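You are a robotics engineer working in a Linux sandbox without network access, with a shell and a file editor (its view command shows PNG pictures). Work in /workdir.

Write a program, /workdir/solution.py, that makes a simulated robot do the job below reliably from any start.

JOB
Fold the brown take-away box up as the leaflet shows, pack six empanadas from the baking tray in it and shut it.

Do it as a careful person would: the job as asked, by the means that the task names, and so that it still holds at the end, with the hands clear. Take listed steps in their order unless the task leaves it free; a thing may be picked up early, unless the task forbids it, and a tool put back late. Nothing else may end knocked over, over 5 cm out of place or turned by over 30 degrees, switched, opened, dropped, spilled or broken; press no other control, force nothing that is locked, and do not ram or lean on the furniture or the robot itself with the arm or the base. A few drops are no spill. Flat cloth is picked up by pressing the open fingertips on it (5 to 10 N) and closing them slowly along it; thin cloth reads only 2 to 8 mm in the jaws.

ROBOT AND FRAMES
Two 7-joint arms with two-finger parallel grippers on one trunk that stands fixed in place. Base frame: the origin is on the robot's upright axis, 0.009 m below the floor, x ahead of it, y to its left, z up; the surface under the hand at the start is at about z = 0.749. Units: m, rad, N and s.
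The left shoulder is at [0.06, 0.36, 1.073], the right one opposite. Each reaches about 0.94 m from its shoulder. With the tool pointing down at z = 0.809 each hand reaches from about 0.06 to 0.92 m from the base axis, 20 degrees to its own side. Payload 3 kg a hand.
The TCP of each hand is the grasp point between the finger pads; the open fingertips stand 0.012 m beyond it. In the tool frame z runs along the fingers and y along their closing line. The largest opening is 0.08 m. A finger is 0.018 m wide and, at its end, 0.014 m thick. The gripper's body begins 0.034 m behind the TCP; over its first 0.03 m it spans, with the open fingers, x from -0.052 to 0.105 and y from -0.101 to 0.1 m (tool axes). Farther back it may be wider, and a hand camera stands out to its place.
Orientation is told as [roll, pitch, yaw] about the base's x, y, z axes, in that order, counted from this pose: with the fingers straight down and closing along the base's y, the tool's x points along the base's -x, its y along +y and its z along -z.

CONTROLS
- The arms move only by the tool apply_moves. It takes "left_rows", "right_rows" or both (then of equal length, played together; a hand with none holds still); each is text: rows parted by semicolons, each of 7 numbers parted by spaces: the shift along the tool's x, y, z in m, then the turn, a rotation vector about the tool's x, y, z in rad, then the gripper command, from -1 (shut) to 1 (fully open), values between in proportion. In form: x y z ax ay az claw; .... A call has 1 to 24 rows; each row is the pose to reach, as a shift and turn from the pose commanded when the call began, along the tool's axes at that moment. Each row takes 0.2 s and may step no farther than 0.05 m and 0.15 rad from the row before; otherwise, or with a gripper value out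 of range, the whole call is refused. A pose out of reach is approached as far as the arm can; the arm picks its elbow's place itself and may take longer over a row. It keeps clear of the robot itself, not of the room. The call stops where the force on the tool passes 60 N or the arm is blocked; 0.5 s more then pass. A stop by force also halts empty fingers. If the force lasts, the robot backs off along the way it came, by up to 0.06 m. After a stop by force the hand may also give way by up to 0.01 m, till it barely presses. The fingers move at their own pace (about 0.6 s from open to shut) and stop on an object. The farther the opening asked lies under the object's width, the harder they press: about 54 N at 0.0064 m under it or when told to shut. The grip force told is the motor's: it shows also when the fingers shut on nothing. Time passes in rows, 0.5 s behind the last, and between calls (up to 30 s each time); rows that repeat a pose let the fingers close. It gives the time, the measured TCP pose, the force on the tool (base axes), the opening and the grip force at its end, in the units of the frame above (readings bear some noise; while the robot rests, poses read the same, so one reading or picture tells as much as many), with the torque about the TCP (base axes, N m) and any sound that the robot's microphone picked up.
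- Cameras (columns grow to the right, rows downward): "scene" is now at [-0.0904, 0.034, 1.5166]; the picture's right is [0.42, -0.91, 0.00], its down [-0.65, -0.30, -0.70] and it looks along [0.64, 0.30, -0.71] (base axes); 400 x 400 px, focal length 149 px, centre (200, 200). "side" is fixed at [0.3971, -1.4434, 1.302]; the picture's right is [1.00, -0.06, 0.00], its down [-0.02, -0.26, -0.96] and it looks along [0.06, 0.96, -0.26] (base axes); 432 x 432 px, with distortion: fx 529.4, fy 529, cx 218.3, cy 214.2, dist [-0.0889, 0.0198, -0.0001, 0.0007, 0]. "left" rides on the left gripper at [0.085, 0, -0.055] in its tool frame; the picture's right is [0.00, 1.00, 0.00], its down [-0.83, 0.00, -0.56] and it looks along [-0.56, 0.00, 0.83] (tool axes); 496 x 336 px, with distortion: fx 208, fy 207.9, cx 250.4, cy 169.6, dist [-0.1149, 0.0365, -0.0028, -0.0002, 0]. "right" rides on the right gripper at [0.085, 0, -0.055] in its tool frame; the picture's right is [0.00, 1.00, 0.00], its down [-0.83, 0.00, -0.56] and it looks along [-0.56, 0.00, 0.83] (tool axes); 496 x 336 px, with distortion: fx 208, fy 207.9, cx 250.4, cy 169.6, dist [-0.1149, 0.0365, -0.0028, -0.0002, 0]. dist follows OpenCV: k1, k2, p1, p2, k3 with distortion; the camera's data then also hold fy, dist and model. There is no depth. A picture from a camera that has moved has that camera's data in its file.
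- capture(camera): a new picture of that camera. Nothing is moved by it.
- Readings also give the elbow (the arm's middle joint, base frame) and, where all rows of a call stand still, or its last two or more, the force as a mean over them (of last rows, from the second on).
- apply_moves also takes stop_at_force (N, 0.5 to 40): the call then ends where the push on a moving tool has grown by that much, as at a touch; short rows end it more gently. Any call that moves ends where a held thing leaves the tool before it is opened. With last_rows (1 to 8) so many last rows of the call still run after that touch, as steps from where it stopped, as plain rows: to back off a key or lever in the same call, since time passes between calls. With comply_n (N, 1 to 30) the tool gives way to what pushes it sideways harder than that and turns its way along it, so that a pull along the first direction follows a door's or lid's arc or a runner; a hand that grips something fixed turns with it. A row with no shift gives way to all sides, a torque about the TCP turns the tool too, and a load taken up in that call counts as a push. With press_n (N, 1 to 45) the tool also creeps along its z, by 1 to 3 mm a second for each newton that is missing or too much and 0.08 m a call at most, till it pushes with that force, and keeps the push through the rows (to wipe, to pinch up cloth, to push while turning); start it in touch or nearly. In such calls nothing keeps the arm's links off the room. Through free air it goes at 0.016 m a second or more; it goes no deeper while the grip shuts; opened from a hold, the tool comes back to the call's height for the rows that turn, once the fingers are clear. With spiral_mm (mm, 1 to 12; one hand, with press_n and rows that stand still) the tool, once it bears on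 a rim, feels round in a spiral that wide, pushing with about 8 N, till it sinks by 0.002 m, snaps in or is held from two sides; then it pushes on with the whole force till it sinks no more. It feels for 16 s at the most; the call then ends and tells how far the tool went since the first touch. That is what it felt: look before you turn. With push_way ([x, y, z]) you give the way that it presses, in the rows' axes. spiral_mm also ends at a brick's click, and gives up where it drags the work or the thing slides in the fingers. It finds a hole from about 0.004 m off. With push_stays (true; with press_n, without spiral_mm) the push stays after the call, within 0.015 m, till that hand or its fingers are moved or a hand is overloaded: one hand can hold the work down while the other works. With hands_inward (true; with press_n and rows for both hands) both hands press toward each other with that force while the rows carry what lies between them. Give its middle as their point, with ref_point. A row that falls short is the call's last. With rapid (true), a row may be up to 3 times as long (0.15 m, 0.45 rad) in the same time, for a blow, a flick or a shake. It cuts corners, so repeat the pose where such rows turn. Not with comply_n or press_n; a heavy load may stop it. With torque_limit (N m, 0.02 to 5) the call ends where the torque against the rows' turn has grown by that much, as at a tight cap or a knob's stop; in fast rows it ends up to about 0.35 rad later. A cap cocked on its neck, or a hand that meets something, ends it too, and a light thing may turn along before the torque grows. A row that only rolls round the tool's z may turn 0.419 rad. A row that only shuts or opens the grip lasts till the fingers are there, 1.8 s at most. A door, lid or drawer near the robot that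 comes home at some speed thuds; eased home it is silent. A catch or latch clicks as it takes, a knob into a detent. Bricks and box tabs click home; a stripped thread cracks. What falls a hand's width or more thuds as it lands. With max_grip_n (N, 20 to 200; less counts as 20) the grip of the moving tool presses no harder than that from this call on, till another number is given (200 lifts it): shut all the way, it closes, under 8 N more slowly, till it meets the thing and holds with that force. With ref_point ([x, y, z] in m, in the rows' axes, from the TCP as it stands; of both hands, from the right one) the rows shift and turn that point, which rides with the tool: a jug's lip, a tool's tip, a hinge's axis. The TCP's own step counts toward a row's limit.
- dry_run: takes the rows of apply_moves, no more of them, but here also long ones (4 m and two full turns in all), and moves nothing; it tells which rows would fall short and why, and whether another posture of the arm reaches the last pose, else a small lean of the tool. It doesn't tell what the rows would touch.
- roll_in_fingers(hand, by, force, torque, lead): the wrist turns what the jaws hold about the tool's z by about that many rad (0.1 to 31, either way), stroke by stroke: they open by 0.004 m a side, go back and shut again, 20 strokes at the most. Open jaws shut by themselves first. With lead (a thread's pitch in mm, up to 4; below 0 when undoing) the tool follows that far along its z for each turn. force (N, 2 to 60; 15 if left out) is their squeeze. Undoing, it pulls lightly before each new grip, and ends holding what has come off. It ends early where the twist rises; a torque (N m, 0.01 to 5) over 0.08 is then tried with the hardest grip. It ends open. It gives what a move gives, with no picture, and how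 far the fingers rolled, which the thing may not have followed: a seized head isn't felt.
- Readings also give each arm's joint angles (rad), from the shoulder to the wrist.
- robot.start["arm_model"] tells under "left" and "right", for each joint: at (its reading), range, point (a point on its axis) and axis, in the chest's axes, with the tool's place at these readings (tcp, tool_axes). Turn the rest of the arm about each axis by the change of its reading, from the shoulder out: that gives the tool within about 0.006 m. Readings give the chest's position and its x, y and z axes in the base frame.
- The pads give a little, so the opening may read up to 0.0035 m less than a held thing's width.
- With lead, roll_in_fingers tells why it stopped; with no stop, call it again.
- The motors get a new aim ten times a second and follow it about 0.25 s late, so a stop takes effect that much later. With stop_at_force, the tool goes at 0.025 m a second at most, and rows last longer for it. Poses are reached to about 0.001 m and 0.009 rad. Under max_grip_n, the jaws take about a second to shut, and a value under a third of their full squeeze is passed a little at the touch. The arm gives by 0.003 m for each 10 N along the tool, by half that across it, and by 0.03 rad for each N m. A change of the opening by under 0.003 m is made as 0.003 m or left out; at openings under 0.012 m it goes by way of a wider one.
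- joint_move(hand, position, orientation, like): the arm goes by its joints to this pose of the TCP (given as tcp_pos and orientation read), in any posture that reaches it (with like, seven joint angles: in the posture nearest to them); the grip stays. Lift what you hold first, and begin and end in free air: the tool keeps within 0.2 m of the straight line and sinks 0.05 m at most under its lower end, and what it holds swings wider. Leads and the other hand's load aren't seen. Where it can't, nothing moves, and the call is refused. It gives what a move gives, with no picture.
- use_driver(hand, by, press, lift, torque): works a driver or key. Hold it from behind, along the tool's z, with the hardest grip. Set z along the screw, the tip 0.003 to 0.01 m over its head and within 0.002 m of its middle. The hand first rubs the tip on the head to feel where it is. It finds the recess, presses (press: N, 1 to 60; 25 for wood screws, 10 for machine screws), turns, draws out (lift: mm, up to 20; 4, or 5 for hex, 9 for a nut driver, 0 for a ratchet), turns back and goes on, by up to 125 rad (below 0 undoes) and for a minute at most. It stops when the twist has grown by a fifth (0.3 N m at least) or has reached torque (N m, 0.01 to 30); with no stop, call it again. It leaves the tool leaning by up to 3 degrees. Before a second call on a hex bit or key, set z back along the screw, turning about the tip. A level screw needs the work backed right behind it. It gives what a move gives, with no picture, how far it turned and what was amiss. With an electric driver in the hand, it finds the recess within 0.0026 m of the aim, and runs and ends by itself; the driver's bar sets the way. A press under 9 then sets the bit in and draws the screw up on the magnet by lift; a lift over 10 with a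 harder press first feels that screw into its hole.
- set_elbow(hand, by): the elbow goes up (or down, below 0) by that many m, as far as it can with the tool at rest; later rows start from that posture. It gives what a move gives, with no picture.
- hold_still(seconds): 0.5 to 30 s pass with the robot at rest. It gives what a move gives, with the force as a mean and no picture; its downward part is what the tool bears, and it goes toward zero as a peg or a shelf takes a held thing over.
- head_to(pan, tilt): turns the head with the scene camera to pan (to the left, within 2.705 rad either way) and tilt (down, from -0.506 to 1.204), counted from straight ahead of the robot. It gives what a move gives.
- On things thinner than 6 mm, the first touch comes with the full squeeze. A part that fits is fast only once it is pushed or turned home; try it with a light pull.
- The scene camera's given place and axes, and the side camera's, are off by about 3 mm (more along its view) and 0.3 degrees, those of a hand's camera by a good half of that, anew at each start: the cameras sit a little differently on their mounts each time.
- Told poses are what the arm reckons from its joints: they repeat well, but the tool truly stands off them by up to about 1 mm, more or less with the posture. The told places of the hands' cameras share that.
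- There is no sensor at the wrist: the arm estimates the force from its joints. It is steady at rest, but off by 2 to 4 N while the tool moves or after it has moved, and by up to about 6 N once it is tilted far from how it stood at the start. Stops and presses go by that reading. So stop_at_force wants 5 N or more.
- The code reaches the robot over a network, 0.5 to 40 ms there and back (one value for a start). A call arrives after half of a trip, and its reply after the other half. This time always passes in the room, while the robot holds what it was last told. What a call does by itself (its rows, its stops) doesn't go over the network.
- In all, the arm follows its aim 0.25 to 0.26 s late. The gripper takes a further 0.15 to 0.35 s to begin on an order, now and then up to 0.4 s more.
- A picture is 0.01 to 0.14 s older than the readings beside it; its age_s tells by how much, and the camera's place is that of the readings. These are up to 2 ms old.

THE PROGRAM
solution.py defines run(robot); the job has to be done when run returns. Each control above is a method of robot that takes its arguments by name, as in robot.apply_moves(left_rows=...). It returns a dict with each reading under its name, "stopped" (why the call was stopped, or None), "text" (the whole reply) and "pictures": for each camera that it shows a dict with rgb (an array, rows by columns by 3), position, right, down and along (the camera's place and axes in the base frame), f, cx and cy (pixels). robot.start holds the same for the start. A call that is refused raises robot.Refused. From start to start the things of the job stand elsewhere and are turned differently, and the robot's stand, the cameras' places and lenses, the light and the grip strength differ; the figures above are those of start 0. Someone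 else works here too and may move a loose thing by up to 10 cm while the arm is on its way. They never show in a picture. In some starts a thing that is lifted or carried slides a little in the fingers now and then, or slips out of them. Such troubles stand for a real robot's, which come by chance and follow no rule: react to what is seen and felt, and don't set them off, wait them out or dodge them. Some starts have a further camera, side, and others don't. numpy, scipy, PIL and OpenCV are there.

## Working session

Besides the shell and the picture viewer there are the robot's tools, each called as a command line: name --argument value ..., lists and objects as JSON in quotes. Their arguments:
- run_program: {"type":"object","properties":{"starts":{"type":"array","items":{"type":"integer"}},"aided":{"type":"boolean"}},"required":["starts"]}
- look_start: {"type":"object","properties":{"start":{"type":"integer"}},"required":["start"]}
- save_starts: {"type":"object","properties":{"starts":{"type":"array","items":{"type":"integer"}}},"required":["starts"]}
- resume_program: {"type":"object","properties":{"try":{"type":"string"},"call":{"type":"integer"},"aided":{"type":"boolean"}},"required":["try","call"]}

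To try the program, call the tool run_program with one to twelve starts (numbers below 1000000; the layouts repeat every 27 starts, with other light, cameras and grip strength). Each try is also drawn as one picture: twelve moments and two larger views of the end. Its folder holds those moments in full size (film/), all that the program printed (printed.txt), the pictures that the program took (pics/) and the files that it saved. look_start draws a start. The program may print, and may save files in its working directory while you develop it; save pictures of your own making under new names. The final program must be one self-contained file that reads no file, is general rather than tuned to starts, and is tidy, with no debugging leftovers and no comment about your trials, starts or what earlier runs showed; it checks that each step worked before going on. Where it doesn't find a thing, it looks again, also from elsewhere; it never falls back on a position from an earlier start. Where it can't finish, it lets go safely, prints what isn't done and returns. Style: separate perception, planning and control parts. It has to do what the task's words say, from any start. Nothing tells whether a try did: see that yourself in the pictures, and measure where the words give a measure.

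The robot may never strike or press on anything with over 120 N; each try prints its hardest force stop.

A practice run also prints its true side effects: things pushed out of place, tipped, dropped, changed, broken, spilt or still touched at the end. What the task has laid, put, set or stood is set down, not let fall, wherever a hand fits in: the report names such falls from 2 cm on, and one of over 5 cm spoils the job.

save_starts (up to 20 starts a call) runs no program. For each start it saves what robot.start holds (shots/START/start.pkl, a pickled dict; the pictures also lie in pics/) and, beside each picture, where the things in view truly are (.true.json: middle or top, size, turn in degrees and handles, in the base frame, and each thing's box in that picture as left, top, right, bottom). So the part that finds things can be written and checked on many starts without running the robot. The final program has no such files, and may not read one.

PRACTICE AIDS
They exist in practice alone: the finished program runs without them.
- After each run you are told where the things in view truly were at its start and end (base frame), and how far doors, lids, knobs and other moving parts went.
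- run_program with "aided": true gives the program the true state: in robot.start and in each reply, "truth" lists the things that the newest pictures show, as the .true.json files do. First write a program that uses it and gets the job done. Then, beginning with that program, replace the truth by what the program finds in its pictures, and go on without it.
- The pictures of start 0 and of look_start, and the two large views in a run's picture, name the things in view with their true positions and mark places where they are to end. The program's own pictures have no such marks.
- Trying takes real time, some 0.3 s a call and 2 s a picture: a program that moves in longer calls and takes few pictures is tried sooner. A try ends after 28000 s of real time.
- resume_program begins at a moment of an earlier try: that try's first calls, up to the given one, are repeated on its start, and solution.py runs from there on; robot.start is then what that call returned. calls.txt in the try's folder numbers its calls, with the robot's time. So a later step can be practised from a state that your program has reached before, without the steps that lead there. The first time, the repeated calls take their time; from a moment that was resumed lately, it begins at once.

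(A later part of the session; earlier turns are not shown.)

```bash
cd /workdir && cat src/s5_fold.py
```

```text
# ======================================================================
# Control: folding
# ======================================================================

GIVE = 2300.0   # newtons with which a hand presses for each metre that its aim lies deeper


def fingertips_at(point, axes, width=None):
    return Pose(np.asarray(point, float) - axes[:, 2] * TIP, axes, width)


def hold_down(bench, hand, y, force):
    """Presses the open fingertips on the flat card at y, the hand's camera toward the box's floor."""
    axes = about_z(-90 * np.sign(y)) @ DOWN
    bench.hover(hand, (0, y), axes)
    bench.look([hand])
    bench.go(hand, Pose(vec(0, y, HOVER), axes), fingertips_at((0, y, CARD + 0.007), axes), step=0.03)
    bench.go(hand, fingertips_at((0, y, CARD - force / GIVE), axes), step=0.003)


def pinch(bench, hand):
    """Shuts the jaws gently on a piece of card, and checks that it is between them."""
    bench.go(hand, Pose(width=0.0), max_grip_n=20)
    if not 0.001 < bench.arms.pose(hand).width < 0.012:
        raise Trouble('the jaws missed the card')


def slide_box(bench, goal):
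    """Takes the box by a side that stands up and slides it over the table."""
    planner = bench.planner
    spots = [vec(sx * (SIDE_X + 0.04 * cos(bench.box['side', sx])), 0, 0.028)
             for sx in (-1, 1) if bench.box['side', sx] > 60]
    hand, spot = min(((hand, spot) for hand in HANDS for spot in spots), key=lambda option: max(
        planner.stretch(option[0], box.to_base(option[1])) for box in (bench.box, goal)))
    axes = bench.upright(hand, spot, 90)
    bench.rest(OTHER[hand])
    bench.hover(hand, spot, axes)
    bench.look([hand])
    bench.go(hand, Pose(vec(*spot[:2], HOVER), axes, 0.05), fingertips_at(spot, axes), step=0.03)
    pinch(bench, hand)
    bench.box = bench.box.changed({name: goal[name] for name in POSE_SPREADS})
    bench.go(hand, fingertips_at(spot, axes), step=0.008, swing=0.03)
    bench.go(hand, Pose(width=OPEN))
    bench.hover(hand, spot, axes)
    bench.look([hand])


def make_room(bench):
    """Slides the box where the next step needs it, once there is a side to take it by; tells whether it did."""
    goal = max(bench.box['side', sx] for sx in (-1, 1)) > 60 and bench.planner.work_place(bench.box, bench.steps_left)
    if goal:
        slide_box(bench, goal)
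    return bool(goal)


class Crease:
    """Folds a flap up between the jaws of one hand.

    The inner finger stands on the card beside the crease and the hand rocks about it,
    while the outer finger lifts the flap's edge and then pushes the flap over.
    """

    def __init__(self, bench, name, length):
        self.bench, self.arms, self.name, self.length = bench, bench.arms, name, length
        self.hinge = vec(*PANELS[name].hinge, CARD)
        self.outward = vec(*PANELS[name].outward, 0)
        self.hand = bench.planner.nearer_hand(bench.box.to_base(self.hinge))
        self.upright = bench.upright(self.hand, self.hinge, heading(self.outward) + 90)
        self.inner = np.sign(self.upright[:, 1] @ -self.outward)
        self.pivot = self.tilt = self.depth = 0.0
        self.width = OPEN

    def pose(self, lift=None):
        axes = turn(np.cross(self.outward, (0, 0, 1)), self.tilt) @ self.upright
        corner = self.hinge - self.outward * self.pivot + (0, 0, -self.depth if lift is None else lift)
        return Pose(corner - axes @ vec(0, self.inner * (self.width / 2 + FINGER), TIP), axes, self.width)

    def measured_tilt(self):
        return np.degrees(np.arcsin(-self.inner * self.arms.pose(self.hand).axes[2, 1]))

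    def keep_pressing(self, force):
        self.depth += np.clip((force - self.arms.force(self.hand)[2]) * 0.0002, -0.0015, 0.002)

    def angle(self):
        """Looks at how far the flap stands up."""
        self.bench.rest(OTHER[self.hand])
        self.bench.hover(self.hand, self.hinge - 0.07 * self.outward, self.upright)
        self.bench.look([self.hand], {self.name: (0, 110)})
        return max(self.bench.box[self.name], 0.0)

    def stand(self, force):
        self.width, self.depth = OPEN - 0.001, force / GIVE
        self.bench.go(self.hand, self.pose(HOVER - TIP), self.pose(0.06), self.pose(0.006), step=0.03, max_grip_n=200)
        self.bench.go(self.hand, self.pose(), step=0.003)

    def squeeze(self):
        self.width = self.arms.pose(self.hand).width - 0.0032
        self.bench.go(self.hand, *[self.pose()] * 3)

    def leave(self):
        pos, axes, width = self.pose(0.002)
        self.bench.go(self.hand, *[Pose(pos, axes, width)] * 3, *[Pose(pos + (0, 0, 0.002), axes, OPEN)] * 3,
                      Pose(pos + (0, 0, 0.01) + self.outward * 0.01), Pose(pos + (0, 0, 0.08) + self.outward * 0.02))

    def lift_edge(self, angle):
        """Squeezes the flap's edge against the outer pad and rocks the hand, so that the edge comes along."""
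        bench, hand, force = self.bench, self.hand, 30.0
        flat = self.length * sin(angle) < 0.005
        self.pivot = OPEN - 0.005 - self.length * cos(angle) + FINGER
        self.tilt = -2.0 if flat else 2.0
        self.stand(force)
        if flat:
            level = self.measured_tilt()
            for lean in (1.5,) + (0.5,) * 7:
                self.tilt += lean
                self.keep_pressing(force)
                bench.go(hand, self.pose())
                if self.measured_tilt() - level > 0.2:
                    break
            self.tilt -= self.measured_tilt() - level + 0.7
            bench.go(hand, self.pose())
        for _ in range(8):
            self.squeeze()
            if self.arms.grip(hand) > (12.5 if flat else 8):
                break
        while self.tilt < 33 and self.arms.grip(hand) > 2:
            self.tilt += 7 if self.tilt < 2 else 3
            self.keep_pressing(force)
            bench.go(hand, self.pose())
            for _ in range(2):
                if self.arms.grip(hand) < 10:
                    self.squeeze()
        if self.arms.grip(hand) > 2:
            self.arms.wait(3)
        self.leave()

    def push_over(self, angle, farthest):
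        """Shuts the jaws round the raised flap till it leans in by so much that it springs back upright."""
        bench, hand, length, force = self.bench, self.hand, self.length, 28.0

        def least_tilt(fold):
            """The tilt that keeps the flap's edge between the outer pad and the hand's body."""
            return np.clip(np.degrees(np.arcsin((length * sin(min(fold, 90)) - 0.029) / 0.075)), 0, 20)

        self.tilt = least_tilt(angle)
        self.pivot = min(0.05 + FINGER, (OPEN - 0.006 + FINGER - length * cos(angle - self.tilt)) / cos(self.tilt))
        self.stand(force)
        path, width = [], self.width
        for fold in np.arange(angle, farthest + 0.01, 0.5):
            tilt = np.clip(0.6 * (fold - 70), least_tilt(fold), 25)
            on_pad = (self.pivot * sin(tilt) + (PAD if fold - tilt < 90 else 0.001)) / sin(fold - tilt)
            wanted = (self.pivot * cos(tilt) + min(length, on_pad) * cos(fold - tilt)
                      + (on_pad < length) * CARD / 2 / sin(fold - tilt) - FINGER - 0.001)
            while width - wanted > (0.0036 if fold < farthest - 0.5 else 0.0015):
                width -= 0.0036
                path.append((tilt, width, fold))
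        for k in range(0, len(path), 3):
            bench.go(hand, *[self.pose() for self.tilt, self.width, _ in path[k:k + 3] for _ in range(2)])
            self.keep_pressing(force)
        self.arms.wait(5)
        self.depth /= 2
        bench.go(hand, *[self.pose() for self.tilt, self.width, _ in
                         [point for point in reversed(path) if point[2] > 0.68 * (farthest - 13) - 10]])
        self.leave()

    def fold(self, enough, farthest):
        """Works on the flap till it stays up by at least enough."""
        for _ in range(10):
            angle = self.angle()
            if angle >= enough:
                return
            if make_room(self.bench):
                continue
            try:
                if self.length * sin(angle) < 0.023:
                    self.lift_edge(angle)
                else:
                    self.push_over(angle, farthest)
                    farthest = min(farthest + 4, 165)
            except Trouble:
                self.bench.let_go(self.hand)
        raise Trouble('a flap does not stay up')


def fold_ear(bench, hand, sx, sy):
    """Turns an ear in round the end of its side, and squeezes the two together so that it stays."""
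    axes = about_z(-90 * sy) @ DOWN

    def at(outer, beyond, width=0.079, z=0.025):
        """The outer finger so far inside the side's crease, both so far beyond the side's end."""
        return fingertips_at((sx * (SIDE_X - outer - width / 2), sy * (EAR_Y + beyond), z), axes, width)

    astride = at(-0.028, 0.045, z=0.014)
    bench.hover(hand, astride.pos, axes)
    bench.look([hand])
    bench.go(hand, Pose(vec(*astride.pos[:2], HOVER), axes), astride, step=0.03, max_grip_n=200)
    bench.go(hand, at(0, 0.045, z=0.014), at(0.022, 0.035, z=0.016), *[at(0.036, 0.01, z=0.018)] * 6, step=0.006)
    bench.go(hand, at(0.036, 0.062), at(-0.02, 0.062, 0.052), step=0.02)
    bench.go(hand, at(-0.02, 0.012, 0.052), at(-0.02, 0.008, 0.046), at(-0.02, -0.028, 0.046),
             *[at(-0.011, -0.028, 0.034)] * 2, *[at(-0.003, -0.028, 0.0223)] * 22, step=0.006)
    bench.go(hand, *[at(-0.016, -0.028, 0.042)] * 3, at(-0.016, 0.022, 0.042), step=0.006)
    bench.go(hand, at(-0.016, 0.022, 0.042, HOVER - TIP))


def fold_ears(bench, sy):
    """Folds both ears of one end in while the other hand holds the blank."""
    hand, holder = bench.planner.hand_at[sy], bench.planner.hand_at[-sy]
    bench.hover(hand, (0, sy * HOLD_Y), about_z(-90 * sy) @ DOWN)
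    hold_down(bench, holder, -sy * HOLD_Y, 26.0)
    for sx in (-1, 1):
        if bench.box['ear', sx, sy] < 60:
            fold_ear(bench, hand, sx, sy)
            bench.box = bench.box.changed({('ear', sx, sy): 89.0})
    bench.hover(hand, (0, sy * HOLD_Y), about_z(-90 * sy) @ DOWN)
    bench.look([hand], {('ear', sx, sy): (0, 120) for sx in (-1, 1)})
    bench.let_go(holder)
    if min(bench.box['ear', sx, sy] for sx in (-1, 1)) < 60:
        raise Trouble('an ear does not stay in')


def raise_front_wall(bench, hand, upright):
    """Takes the upturned inner wall and swings the front wall up with it."""
    def at(angle, width, radius=0.055):
        axes = about_x(0.15 * angle) @ upright
        crease = vec(0, FRONT_Y + radius * cos(angle), CARD / 2 + radius * sin(angle))
        return Pose(crease - axes[:, 2] * 0.034, axes, width)

    flat = at(0, 0.07, INNER_Y - FRONT_Y)
    bench.hover(hand, flat.pos, upright)
    bench.look([hand])
    bench.go(hand, Pose(vec(*flat.pos[:2], HOVER), upright), flat, step=0.03)
    pinch(bench, hand)
    bench.go(hand, *[at(angle, 0) for angle in (*range(10, 81, 10), 88)], step=0.008)
    bench.arms.wait(4)
    eased = at(50, 0.04, 0.057)
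    bench.go(hand, at(70, 0, 0.057), eased._replace(width=0), step=0.008)
    bench.go(hand, eased)
    bench.go(hand, Pose(eased.pos - eased.axes[:, 2] * 0.05), step=0.02)


def astride_front_wall(upright, y, z, lean, width):
    """The pose with the tip of the outer pad at y, z and the hand leaning out by lean."""
    axes = about_x(-lean) @ upright
    return Pose(vec(0, y, z) - axes @ vec(0, np.sign(upright[1, 1]) * width / 2, TIP), axes, width)


def roll_inner_wall(bench, hand, upright):
    """The outer finger keeps the front wall up while the inner one rolls the inner wall over the ears."""
    def at(z, lean, width, y=0.108):
        return astride_front_wall(upright, y, z, lean, width)

    bench.go(hand, at(0.135, 0, 0.042, 0.21), at(0.045, 35, 0.042, 0.21), step=0.03, max_grip_n=200)
    bench.go(hand, at(0.045, 35, 0.042), at(0.04, 15, 0.042), step=0.006, swing=0.1)
    bench.go(hand, at(0.034, 5, 0.038), *[at(0.03, 0, 0.034)] * 4, *[at(0.024, 0, 0.028)] * 2,
             *[at(0.018, 0, 0.024)] * 4, *[at(0.013, 0, 0.024)] * 2, step=0.006, swing=0.1)


def latch_inner_wall(bench, hand, upright):
    """Nips the inner wall flat, then presses its top down with the hand's body while the jaws guide the tabs."""
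    arms = bench.arms

    def at(top, width):
        return fingertips_at((0, EAR_Y, top - BODY), upright, width)

    heard = arms.clicks
    for guide in (0.0068, 0.0060, 0.0074, 0.0052):
        for _ in range(6):
            bench.go(hand, *[at(0.06, 0)] * 16, step=0.003, max_grip_n=200)
            width = arms.pose(hand).width
            bench.go(hand, *[at(0.06, width + 0.004)] * 7)
            if width < 0.009:
                break
        top = 0.058
        bench.go(hand, *[at(top, guide)] * 14)
        for force in (20, 32, 42, 48, 48):
            top -= np.clip((force - arms.force(hand)[2]) / GIVE, -0.004, 0.008)
            bench.go(hand, *[at(top, guide)] * 4, step=0.002)
            if arms.clicks >= heard + 2 and force > 20:
                break
        bench.go(hand, at(0.057, guide), step=0.004)
        if arms.clicks >= heard + 2:
            return
    raise Trouble('the tabs of the front wall did not click home')


def close_front_wall(bench):
    """Rolls the inner wall over the ears and locks its tabs while the other hand holds the blank."""
    hand, holder = bench.planner.hand_at[1], bench.planner.hand_at[-1]
    upright = bench.upright(hand, vec(0, FRONT_Y, 0), 0)
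    bench.hover(hand, (0, HOLD_Y), upright)
    hold_down(bench, holder, -HOLD_Y, 26.0)
    if bench.box['front'] < 25:
        raise_front_wall(bench, hand, upright)
    bench.box = bench.box.changed({'front': 50.0, 'top': 50.0, 'inner': 55.0})
    roll_inner_wall(bench, hand, upright)
    latch_inner_wall(bench, hand, upright)
    bench.box = bench.box.changed({'front': 90.0, 'top': 88.0, 'inner': 92.0, ('side', -1): 89.0, ('side', 1): 89.0})
    bench.let_go(hand)
    bench.let_go(holder)
    bench.look([hand], {'front': (0, 100)})
    if bench.box['front'] < 75:
        raise Trouble('the front wall does not stay up')
```

```bash
cd /workdir && cat src/dev.py src/x.py src/x2.py tools/build.py tools/ed.py tools/l.sh tools/f.sh tools/t.py
```

```text
# ---------------------------------------------------------------- development only
import pickle, time, sys, traceback
np.set_printoptions(precision=4,suppress=True,linewidth=200)
TN={'right side':('side',-1),'left side':('side',1),'back wall':'back','front wall':'front','wall top':'top','inner wall':'inner','lid':'lid','lid flap':'flap','right lid wing':('wing',-1),'left lid wing':('wing',1),
'right back ear':('ear',-1,-1),'left back ear':('ear',1,-1),'right front ear':('ear',-1,1),'left front ear':('ear',1,1)}
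def SN(n): return n[:3] if isinstance(n,str) else n[0][0].upper()+''.join('-+'[x>0] for x in n[1:])
LOG=open('log.txt','w'); FULL=open('full.txt','w'); NC=[0]; G={'truth':[],'ang':{},'T0':time.time(),'hard':''}
def P(*a):
    for f in (LOG,FULL): print('#%d'%NC[0],*a,file=f,flush=True)
def tstr(all=False):
    b=G.get('bench'); o=[]
    for t in G['truth']:
        if t['name']=='brown take-away box' and b and b.box:
            v='d%s y%.0f%s'%(np.round(b.box.from_base(t['centre'])*1e3-[0,0,1]).astype(int),wrap(t['yaw']+180-b.box['yaw']),' t%d'%t['tilt'] if t['tilt'] else '')
            if all or G.get('v')!=v: o.append(v)
            G['v']=v
        n=TN.get(t['name'][20:])
        if n:
            if abs(G['ang'].get(n,0)-t['now'])>0.6: o.append('%s=%.0f'%(SN(n),t['now'])); G['ang'][n]=t['now']
    return ' '.join(o)
class Count:
    def __init__(s,r): s.r=r; s.start=r.start; s.Refused=r.Refused
    def __getattr__(s,k):
        def f(**kw):
            NC[0]+=1; r=getattr(s.r,k)(**kw); G['truth']=r.get('truth',[]); b=G.get('bench')
            if k=='capture': G['pic']=r['pictures'][kw['camera']]
            if k in('apply_moves','hold_still') and b and b.box:
                h=G['h']='left' if 'left_rows' in kw else 'right' if 'right_rows' in kw else G.get('h','left')
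                fr=[x for x in traceback.extract_stack() if x.name not in('f','move','go','wait','<lambda>','wrapped')][-1]
                A=b.box.axes.T@Rotation.from_euler('xyz',r[h+'_orientation']).as_matrix()@DOWN
                print('#%d %s:%d %s%s t%.1f F%s w%.1f/%.1f g%.0f'%(NC[0],fr.name[:9],fr.lineno,h[0],np.round(b.box.from_base(r[h+'_tcp_pos'])*1e3).astype(int),np.degrees(np.arcsin(A[2,1])),np.round((r[h+'_wrist_force']-b.arms.idle_force[h])@b.box.axes).astype(int),r[h+'_width']*1e3,(float(kw.get(h+'_rows','-1').split()[-1])+1)*40,r[h+'_grip_force']),tstr(),file=FULL,flush=True)
                L=r['text'].split('\n'); hard=' '.join(l for l in L if 'hardest' in l)
                ex=[l[:150] for l in L if any(w in l for w in('heard','out of reach','leant')) or 'stopped' in l and 'as was asked' not in l]+[hard]*(hard!=G['hard']); G['hard']=hard
                if ex: P('!',fr.name,fr.lineno,*[e.replace('(the readings are from after the stop)','').replace('the commanded pose is now the measured one','').replace('the force on the tool','F') for e in ex])
            return r
        return f
def after(cls,name,fn):
    old=getattr(cls,name) if cls else globals()[name]
    def wrapped(*a,**k):
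        try: r=old(*a,**k)
        except Trouble as e: P('TROUBLE in',name,str(e)[:60]); raise
        fn(r,*a,**k); return r
    setattr(cls,name,wrapped) if cls else globals().__setitem__(name,wrapped)
def _view(v,s,cam):
    b=G['bench']; v.n=NC[0]
    pickle.dump(dict(pic={**G['pic'],'rgb':cv2.imencode('.png',G['pic']['rgb'])[1]},cam=cam,position=v.position,white=np.median(s.whites[cam][:4]) if cam in HANDS else None,poses={h:tuple(s.arms.pose(h)) for h in HANDS},truth=G['truth'],box=b.box and b.box.state),open('view%04d.pkl'%NC[0],'wb')); tstr()
after(Eyes,'view',_view)
def _track(r,box,views,unsure): G['ag']=G.get('ag','')+' %.2f'%r[1]
after(None,'track_box',_track)
def _look(r,s,hands=(),unsure=None):
    t=tstr(True); o=[]
    for n in PANELS:
        a=G['ang'].get(n,0); e=s.box[n]-a
        if n in (unsure or {}) or G['truth'] and abs(e)>10 and abs(e-G.get(('e',n),0))>8: o.append('%s %.0f(%.0f)'%(SN(n),s.box[n],a)); G['e',n]=e
    P('look%s'%G.pop('ag',''),t,*o)
after(Bench,'look',_look)
after(Bench,'look_around',lambda r,s,*a:P('around',G.pop('ag',''),tstr(True)))
_print=print
def print(*a,**k): _print(*a,**k) if k else P('SAY',*[str(x)[:140] for x in a])
after(Bench,'survey',lambda r,s:P('survey',s.box.origin,'yaw%.0f scale %.4f'%(s.box['yaw'],s.box['scale']),tstr(True),{h:len(m) for h,m in s.eyes.mounts.items()}))
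after(None,'slide_box',lambda r,b,goal:P('slid to',goal.origin[:2],'%.0f'%goal['yaw'],'miss',np.round((b.box.origin-goal.origin)[:2]*1e3),'%.1f'%(b.box['yaw']-goal['yaw'])))
def mark(b,tag):
    P('==',tag,'t%.0f real%.0f'%(b.arms.readings['time'],time.time()-G['T0']))
    pickle.dump(dict(box=b.box.state,room={**b.planner.room.__dict__,'grid':(b.planner.room.grid.points.mean((0,1)),)},hand_at=b.planner.hand_at,whites=b.eyes.whites,mounts=b.eyes.mounts,aim={h:tuple(p) for h,p in b.arms.aim.items()},idle=b.arms.idle_force,resting=b.resting,shoulders=b.planner.shoulders,tag=tag),open('state%04d.pkl'%NC[0],'wb'))
def begin(robot):
    b=G['bench']=Bench(Count(robot))
    if STATE:
        import zlib,base64
        NC[0],s=pickle.loads(zlib.decompress(base64.b85decode(STATE))); b.box=Box(s['box']); b.planner=Planner.__new__(Planner); b.planner.hand_at=s['hand_at']; b.planner.shoulders=s['shoulders']
        r=b.planner.room=Room.__new__(Room); r.__dict__.update(s['room']); r.grid=Grid(r.grid[0],0.9,0.005)
        for k in ('tray_distance','tall_distance'): setattr(r,k,signed_distance(getattr(r,k),0.005))
        b.eyes.whites,b.eyes.mounts,b.arms.aim,b.arms.idle_force,b.resting=s['whites'],s['mounts'],{h:Pose(*p) for h,p in s['aim'].items()},s['idle'],s['resting']; G['tag']=s['tag']
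    else: b.survey()
    return b
def traypics(b):
    b.rest('right')
    t=b.planner.room.tray; R=about_z(b.box['yaw'])@DOWN
    try:
        b.travel('left',Pose(t+b.box.axes@vec(-0.08,-0.04,0.24),R,OPEN)); b.eyes.view('left')
        E=[e for e in G['truth'] if e['name']=='empanada']
        for e in sorted(E,key=lambda e:e['centre'][1])[:2]:
            b.travel('left',Pose(vec(*e['centre'][:2],b.box['z']+0.1),about_z(wrap(2*e['yaw'])/2)@DOWN,OPEN)); b.eyes.view('left')
    except Trouble as e: P(e)
def run(robot):
    b=begin(robot); steps=job_steps(b)
    if STATE: steps=steps[[s.key for s in steps].index(G['tag']):]
    try:
        while steps:
            b.steps_left=[s.key for s in steps]; mark(b,steps[0].key)
            if steps[0].key=='pack': break
            do_step(b,steps.pop(0))
    except Trouble as e: P('END',e); free_hands(b)
    traypics(b)
    P('== end t%.0f real%.0f'%(b.arms.readings['time'],time.time()-G['T0']))
def trial(b,yaw,pitch,force=30):
    self=Crease(b,('side',-1),WALL); bench,hand=b,self.hand; b.rest(OTHER[hand])
    b.hover(hand,self.hinge,self.upright); b.look([hand])
    self.upright=self.upright@turn((0,0,1),yaw)@turn((0,1,0),pitch)
    self.pivot = OPEN - 0.005 - self.length + FINGER; self.tilt=-2.0; st='stand'
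    try:
        self.stand(force*0.7)
        level = self.measured_tilt()
        for lean in (1.5,) + (0.5,) * 7:
            self.tilt += lean; self.keep_pressing(force); bench.go(hand, self.pose())
            if self.measured_tilt() - level > 0.2: break
        self.tilt -= self.measured_tilt() - level + 0.7
        bench.go(hand, self.pose()); st='squeeze'
        for _ in range(8):
            self.squeeze()
            if self.arms.grip(hand)>12.5: break
        st='tilt g%.0f'%self.arms.grip(hand)
        for k in range(3):
            self.tilt+=7; bench.go(hand,self.pose()); st+=' p%.0f'%G['ang'].get(self.name,0)
            self.tilt-=7; bench.go(hand,self.pose(),swing=0.04); st+=' dn'
        self.width=0.08; bench.go(hand,*[self.pose()]*4); st+=' open'
        self.leave(); P('yaw',yaw,'pitch',pitch,st)
    except Trouble as e:
        P('yaw',yaw,'pitch',pitch,st,'FAIL',re.search(r'\d+ N',str(e))[0]); bench.let_go(hand)
def run(robot):
    b=begin(robot)
    for k in range(3):
        for y,p in ((0,0),(4,0),(0,4),(4,4),(-4,4)): trial(b,y,p)
"""build.py [experiment.py [run call]] -> solution.py"""
import sys,glob,pickle,zlib,base64
s=''.join(open(f).read() for f in sorted(glob.glob('/workdir/src/s[0-9]_*.py')))
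if len(sys.argv)>1:
    st=None
    if len(sys.argv)>2:
        d=pickle.load(open('/workdir/runs/%s/state%04d.pkl'%(sys.argv[2],int(sys.argv[3])),'rb'))
        for k in ('tray_distance','tall_distance'): d['room'][k]=d['room'][k]<0
        st=base64.b85encode(zlib.compress(pickle.dumps((int(sys.argv[3]),d))))
    s+=open('/workdir/src/dev.py').read()+'STATE=%r\n'%st+open(sys.argv[1]).read()
compile(s,'solution.py','exec'); open('/workdir/solution.py','w').write(s)
def sub(f,a,b):
    import glob
    f=glob.glob('/workdir/src/'+f+'*')[0]; s=open(f).read(); assert s.count(a)==1,(f,a,s.count(a)); open(f,'w').write(s.replace(a,b))
def between(f,a,b,new):
    """replaces from the start of a up to (not including) b"""
    import glob
    f=glob.glob('/workdir/src/'+f+'*')[0]; s=open(f).read(); assert s.count(a)==1,(f,a,s.count(a)); i=s.index(a); j=s.index(b,i+1) if b else len(s); open(f,'w').write(s[:i]+new+s[j:])
#!/bin/bash
# l.sh n : compact logs of the last n runs
for d in $(ls -d /workdir/runs/*|tail -$1); do echo "--- $(basename $d)"; python - $d <<'PY'
import sys,re
o=''
for l in open(sys.argv[1]+'/log.txt'):
    l=l.rstrip(); m=re.match(r'#\d+ look ([\d. ]+?) *(?:d\[ *(-?\d+) +(-?\d+) +(-?\d+)\] y(-?\d+))?(?: ([A-Za-z].*))?$',l)
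    if m and min(map(float,m[1].split()))>0.8 and all(abs(int(m[i] or 0))<=3 for i in (2,3,4,5)): o+=' '+m[6]+';' if m[6] else ''
    elif ' == ' in l: o+=' |'+re.sub(r"[ ()']|== | t\d+ real\d+" if 'end' not in l else '== ','',l.replace('== ','').split(' t')[0] if 'end' not in l else l)
    else: o+='\n'+l[:220]
print(o.strip())
PY
tail -4 $d/printed.txt|cut -c1-200; done
#!/bin/bash
# f.sh run_start from to
awk -F'[# ]' -v a=$2 -v b=$3 '$2>=a&&$2<=b' /workdir/runs/$1/full.txt | grep -v ' ! ' | sed -E 's/ +/ /g; s/\[ /[/g' | cut -c1-${4:-130}
import pickle, json, glob, os, time, sys
for _f in ('s1_geometry','s2_perception','s3_planning'):
    if os.path.exists(f'/workdir/src/{_f}.py'): exec(compile(open(f'/workdir/src/{_f}.py').read(),_f,'exec'))
np.set_printoptions(precision=4,suppress=True,linewidth=200)
def ori2R(o): return Rotation.from_euler('xyz',o).as_matrix()@DOWN
def poseof(d,h): return Pose(np.array(d[h+'_tcp_pos']),ori2R(d[h+'_orientation']),d[h+'_width'])
TN={'right side':('side',-1),'left side':('side',1),'back wall':'back','front wall':'front','wall top':'top','inner wall':'inner','lid':'lid','lid flap':'flap','right lid wing':('wing',-1),'left lid wing':('wing',1),
'right back ear':('ear',-1,-1),'left back ear':('ear',1,-1),'right front ear':('ear',-1,1),'left front ear':('ear',1,1)}
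PIV={'right side':(-0.106,0),'left side':(0.106,0),'back wall':(0,-0.1057),'front wall':(0,0.1056),'lid':(0,-0.158),'lid flap':(0,-0.361),'right lid wing':(-0.1025,-0.2597),'left lid wing':(0.1025,-0.2597)}
def alltruth(k): return list({(t['name'],tuple(t.get('centre',[0]))):t for f in glob.glob(f'/workdir/shots/{k}/pics/*.true.json') for t in json.load(open(f))['things']}.values())
def truebox(T):
    A=[];B=[];st={};zs=[];y0=None
    for t in T:
        if t['name'][20:] in TN: st[TN[t['name'][20:]]]=t['now']
    for t in T:
        n=t['name'][20:]
        if t['name']=='brown take-away box': A.append((0,0));B.append(t['centre'][:2]); y0=t['yaw']+180; zs+=[t['centre'][2]-CARD/2,t['foot_top_z'][0]]
        if n in PIV and ('lid' not in n or abs(st.get('back',0))<3): A.append(PIV[n]);B.append(t['pivot'][:2])
    if y0 is None: return None
    A=np.array(A);B=np.array(B); a=A-A.mean(0);c=B-B.mean(0); w=0.01
    y=np.degrees(np.arctan2((a[:,0]*c[:,1]-a[:,1]*c[:,0]).sum()+w*sin(y0),(a*c).sum()+w*cos(y0)))
    o=B.mean(0)-about_z(y)[:2,:2]@A.mean(0)
    return Box({'x':o[0],'y':o[1],'z':np.mean(zs),'yaw':y,**st})
def overlay(v,box,s=1):
    im=cv2.resize(v.rgb[:,:,::-1].astype(np.uint8),None,fx=s,fy=s); im[cv2.resize((~v.seen).astype(np.uint8),None,fx=s,fy=s)>0]//=2
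    for p,_ in rims(box).values(): cv2.polylines(im,[np.round((v.project(p)*s-.5)*8).astype(np.int32)],True,(0,0,255),1,cv2.LINE_AA,3)
    return im
def montage(ims,cols,out='/workdir/v/c.png'):
    H=max(i.shape[0] for i in ims);W=max(i.shape[1] for i in ims)
    ims=[np.pad(i,((0,H-i.shape[0]),(0,W-i.shape[1]),(0,0))) for i in ims]
    while len(ims)%cols: ims.append(ims[0]*0)
    cv2.imwrite(out,np.vstack([np.hstack(ims[r:r+cols]) for r in range(0,len(ims),cols)]))
def startviews(k,cal=True):
    d=pickle.load(open(f'/workdir/shots/{k}/start.pkl','rb')); P={h:poseof(d,h) for h in HANDS}; V={}
    for h in HANDS:
        v=V[h]=View(d['pictures'][h]); v.err=mount_error(v,P[h])
        if v.err is not None and cal: v.position+=P[h].axes@v.err
        v.classify(np.mean([v.near(v.warmth,finger_shaft(P[h],s),5) for s in (-1,1)]),hand_solids(P[h])+arm_solids(P[OTHER[h]]))
    v=V['scene']=View(d['pictures']['scene']); v.classify(np.median(v.warmth),arm_solids(P['left'])+arm_solids(P['right']))
    return d,V
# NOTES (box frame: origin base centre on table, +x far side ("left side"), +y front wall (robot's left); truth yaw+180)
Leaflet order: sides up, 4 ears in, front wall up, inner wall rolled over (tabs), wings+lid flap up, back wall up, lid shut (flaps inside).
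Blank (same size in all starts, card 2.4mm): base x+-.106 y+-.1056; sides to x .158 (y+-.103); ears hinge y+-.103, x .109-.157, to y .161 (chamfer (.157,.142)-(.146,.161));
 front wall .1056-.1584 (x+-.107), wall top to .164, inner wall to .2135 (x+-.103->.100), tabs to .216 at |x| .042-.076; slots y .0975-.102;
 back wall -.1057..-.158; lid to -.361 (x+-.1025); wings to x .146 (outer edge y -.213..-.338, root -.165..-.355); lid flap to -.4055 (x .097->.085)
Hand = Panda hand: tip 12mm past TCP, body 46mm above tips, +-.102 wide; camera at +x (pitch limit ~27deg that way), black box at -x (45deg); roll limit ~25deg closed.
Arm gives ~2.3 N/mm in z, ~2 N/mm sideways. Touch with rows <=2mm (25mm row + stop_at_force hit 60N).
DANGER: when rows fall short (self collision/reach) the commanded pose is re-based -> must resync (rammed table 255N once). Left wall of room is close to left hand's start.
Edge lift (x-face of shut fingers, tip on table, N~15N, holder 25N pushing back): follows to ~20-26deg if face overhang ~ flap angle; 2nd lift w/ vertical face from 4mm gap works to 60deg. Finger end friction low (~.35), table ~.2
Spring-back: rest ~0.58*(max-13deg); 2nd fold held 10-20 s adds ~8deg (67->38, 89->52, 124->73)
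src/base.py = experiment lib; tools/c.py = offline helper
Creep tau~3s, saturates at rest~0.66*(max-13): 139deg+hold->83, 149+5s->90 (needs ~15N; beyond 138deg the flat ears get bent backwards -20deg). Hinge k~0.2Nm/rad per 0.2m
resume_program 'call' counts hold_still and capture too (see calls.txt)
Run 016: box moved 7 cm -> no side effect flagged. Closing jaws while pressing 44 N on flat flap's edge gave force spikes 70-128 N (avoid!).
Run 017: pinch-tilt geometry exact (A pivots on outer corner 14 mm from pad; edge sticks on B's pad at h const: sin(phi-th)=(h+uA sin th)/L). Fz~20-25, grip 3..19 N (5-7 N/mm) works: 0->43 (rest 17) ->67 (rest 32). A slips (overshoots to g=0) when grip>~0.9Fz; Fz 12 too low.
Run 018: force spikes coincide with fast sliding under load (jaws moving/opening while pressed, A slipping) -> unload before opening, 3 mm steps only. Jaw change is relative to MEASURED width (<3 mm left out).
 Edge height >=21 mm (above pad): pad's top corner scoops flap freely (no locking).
Run 019/020: src/e1.py Stroke.stick (0->50/55, rest 26-28) + Stroke.fold (->136, rest 79; th=clip(.6*(phi-25),th0,25)) work. First lift needs B really ON the table at squeeze (hover 0.5 mm fails).
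Run 022: e1.py ear() works (152->88); B must pass side's end wider (side may be 73deg; got 30 N). Pre-crease of inner wall goes all into H3 (141->82), H2 stays 1.
```

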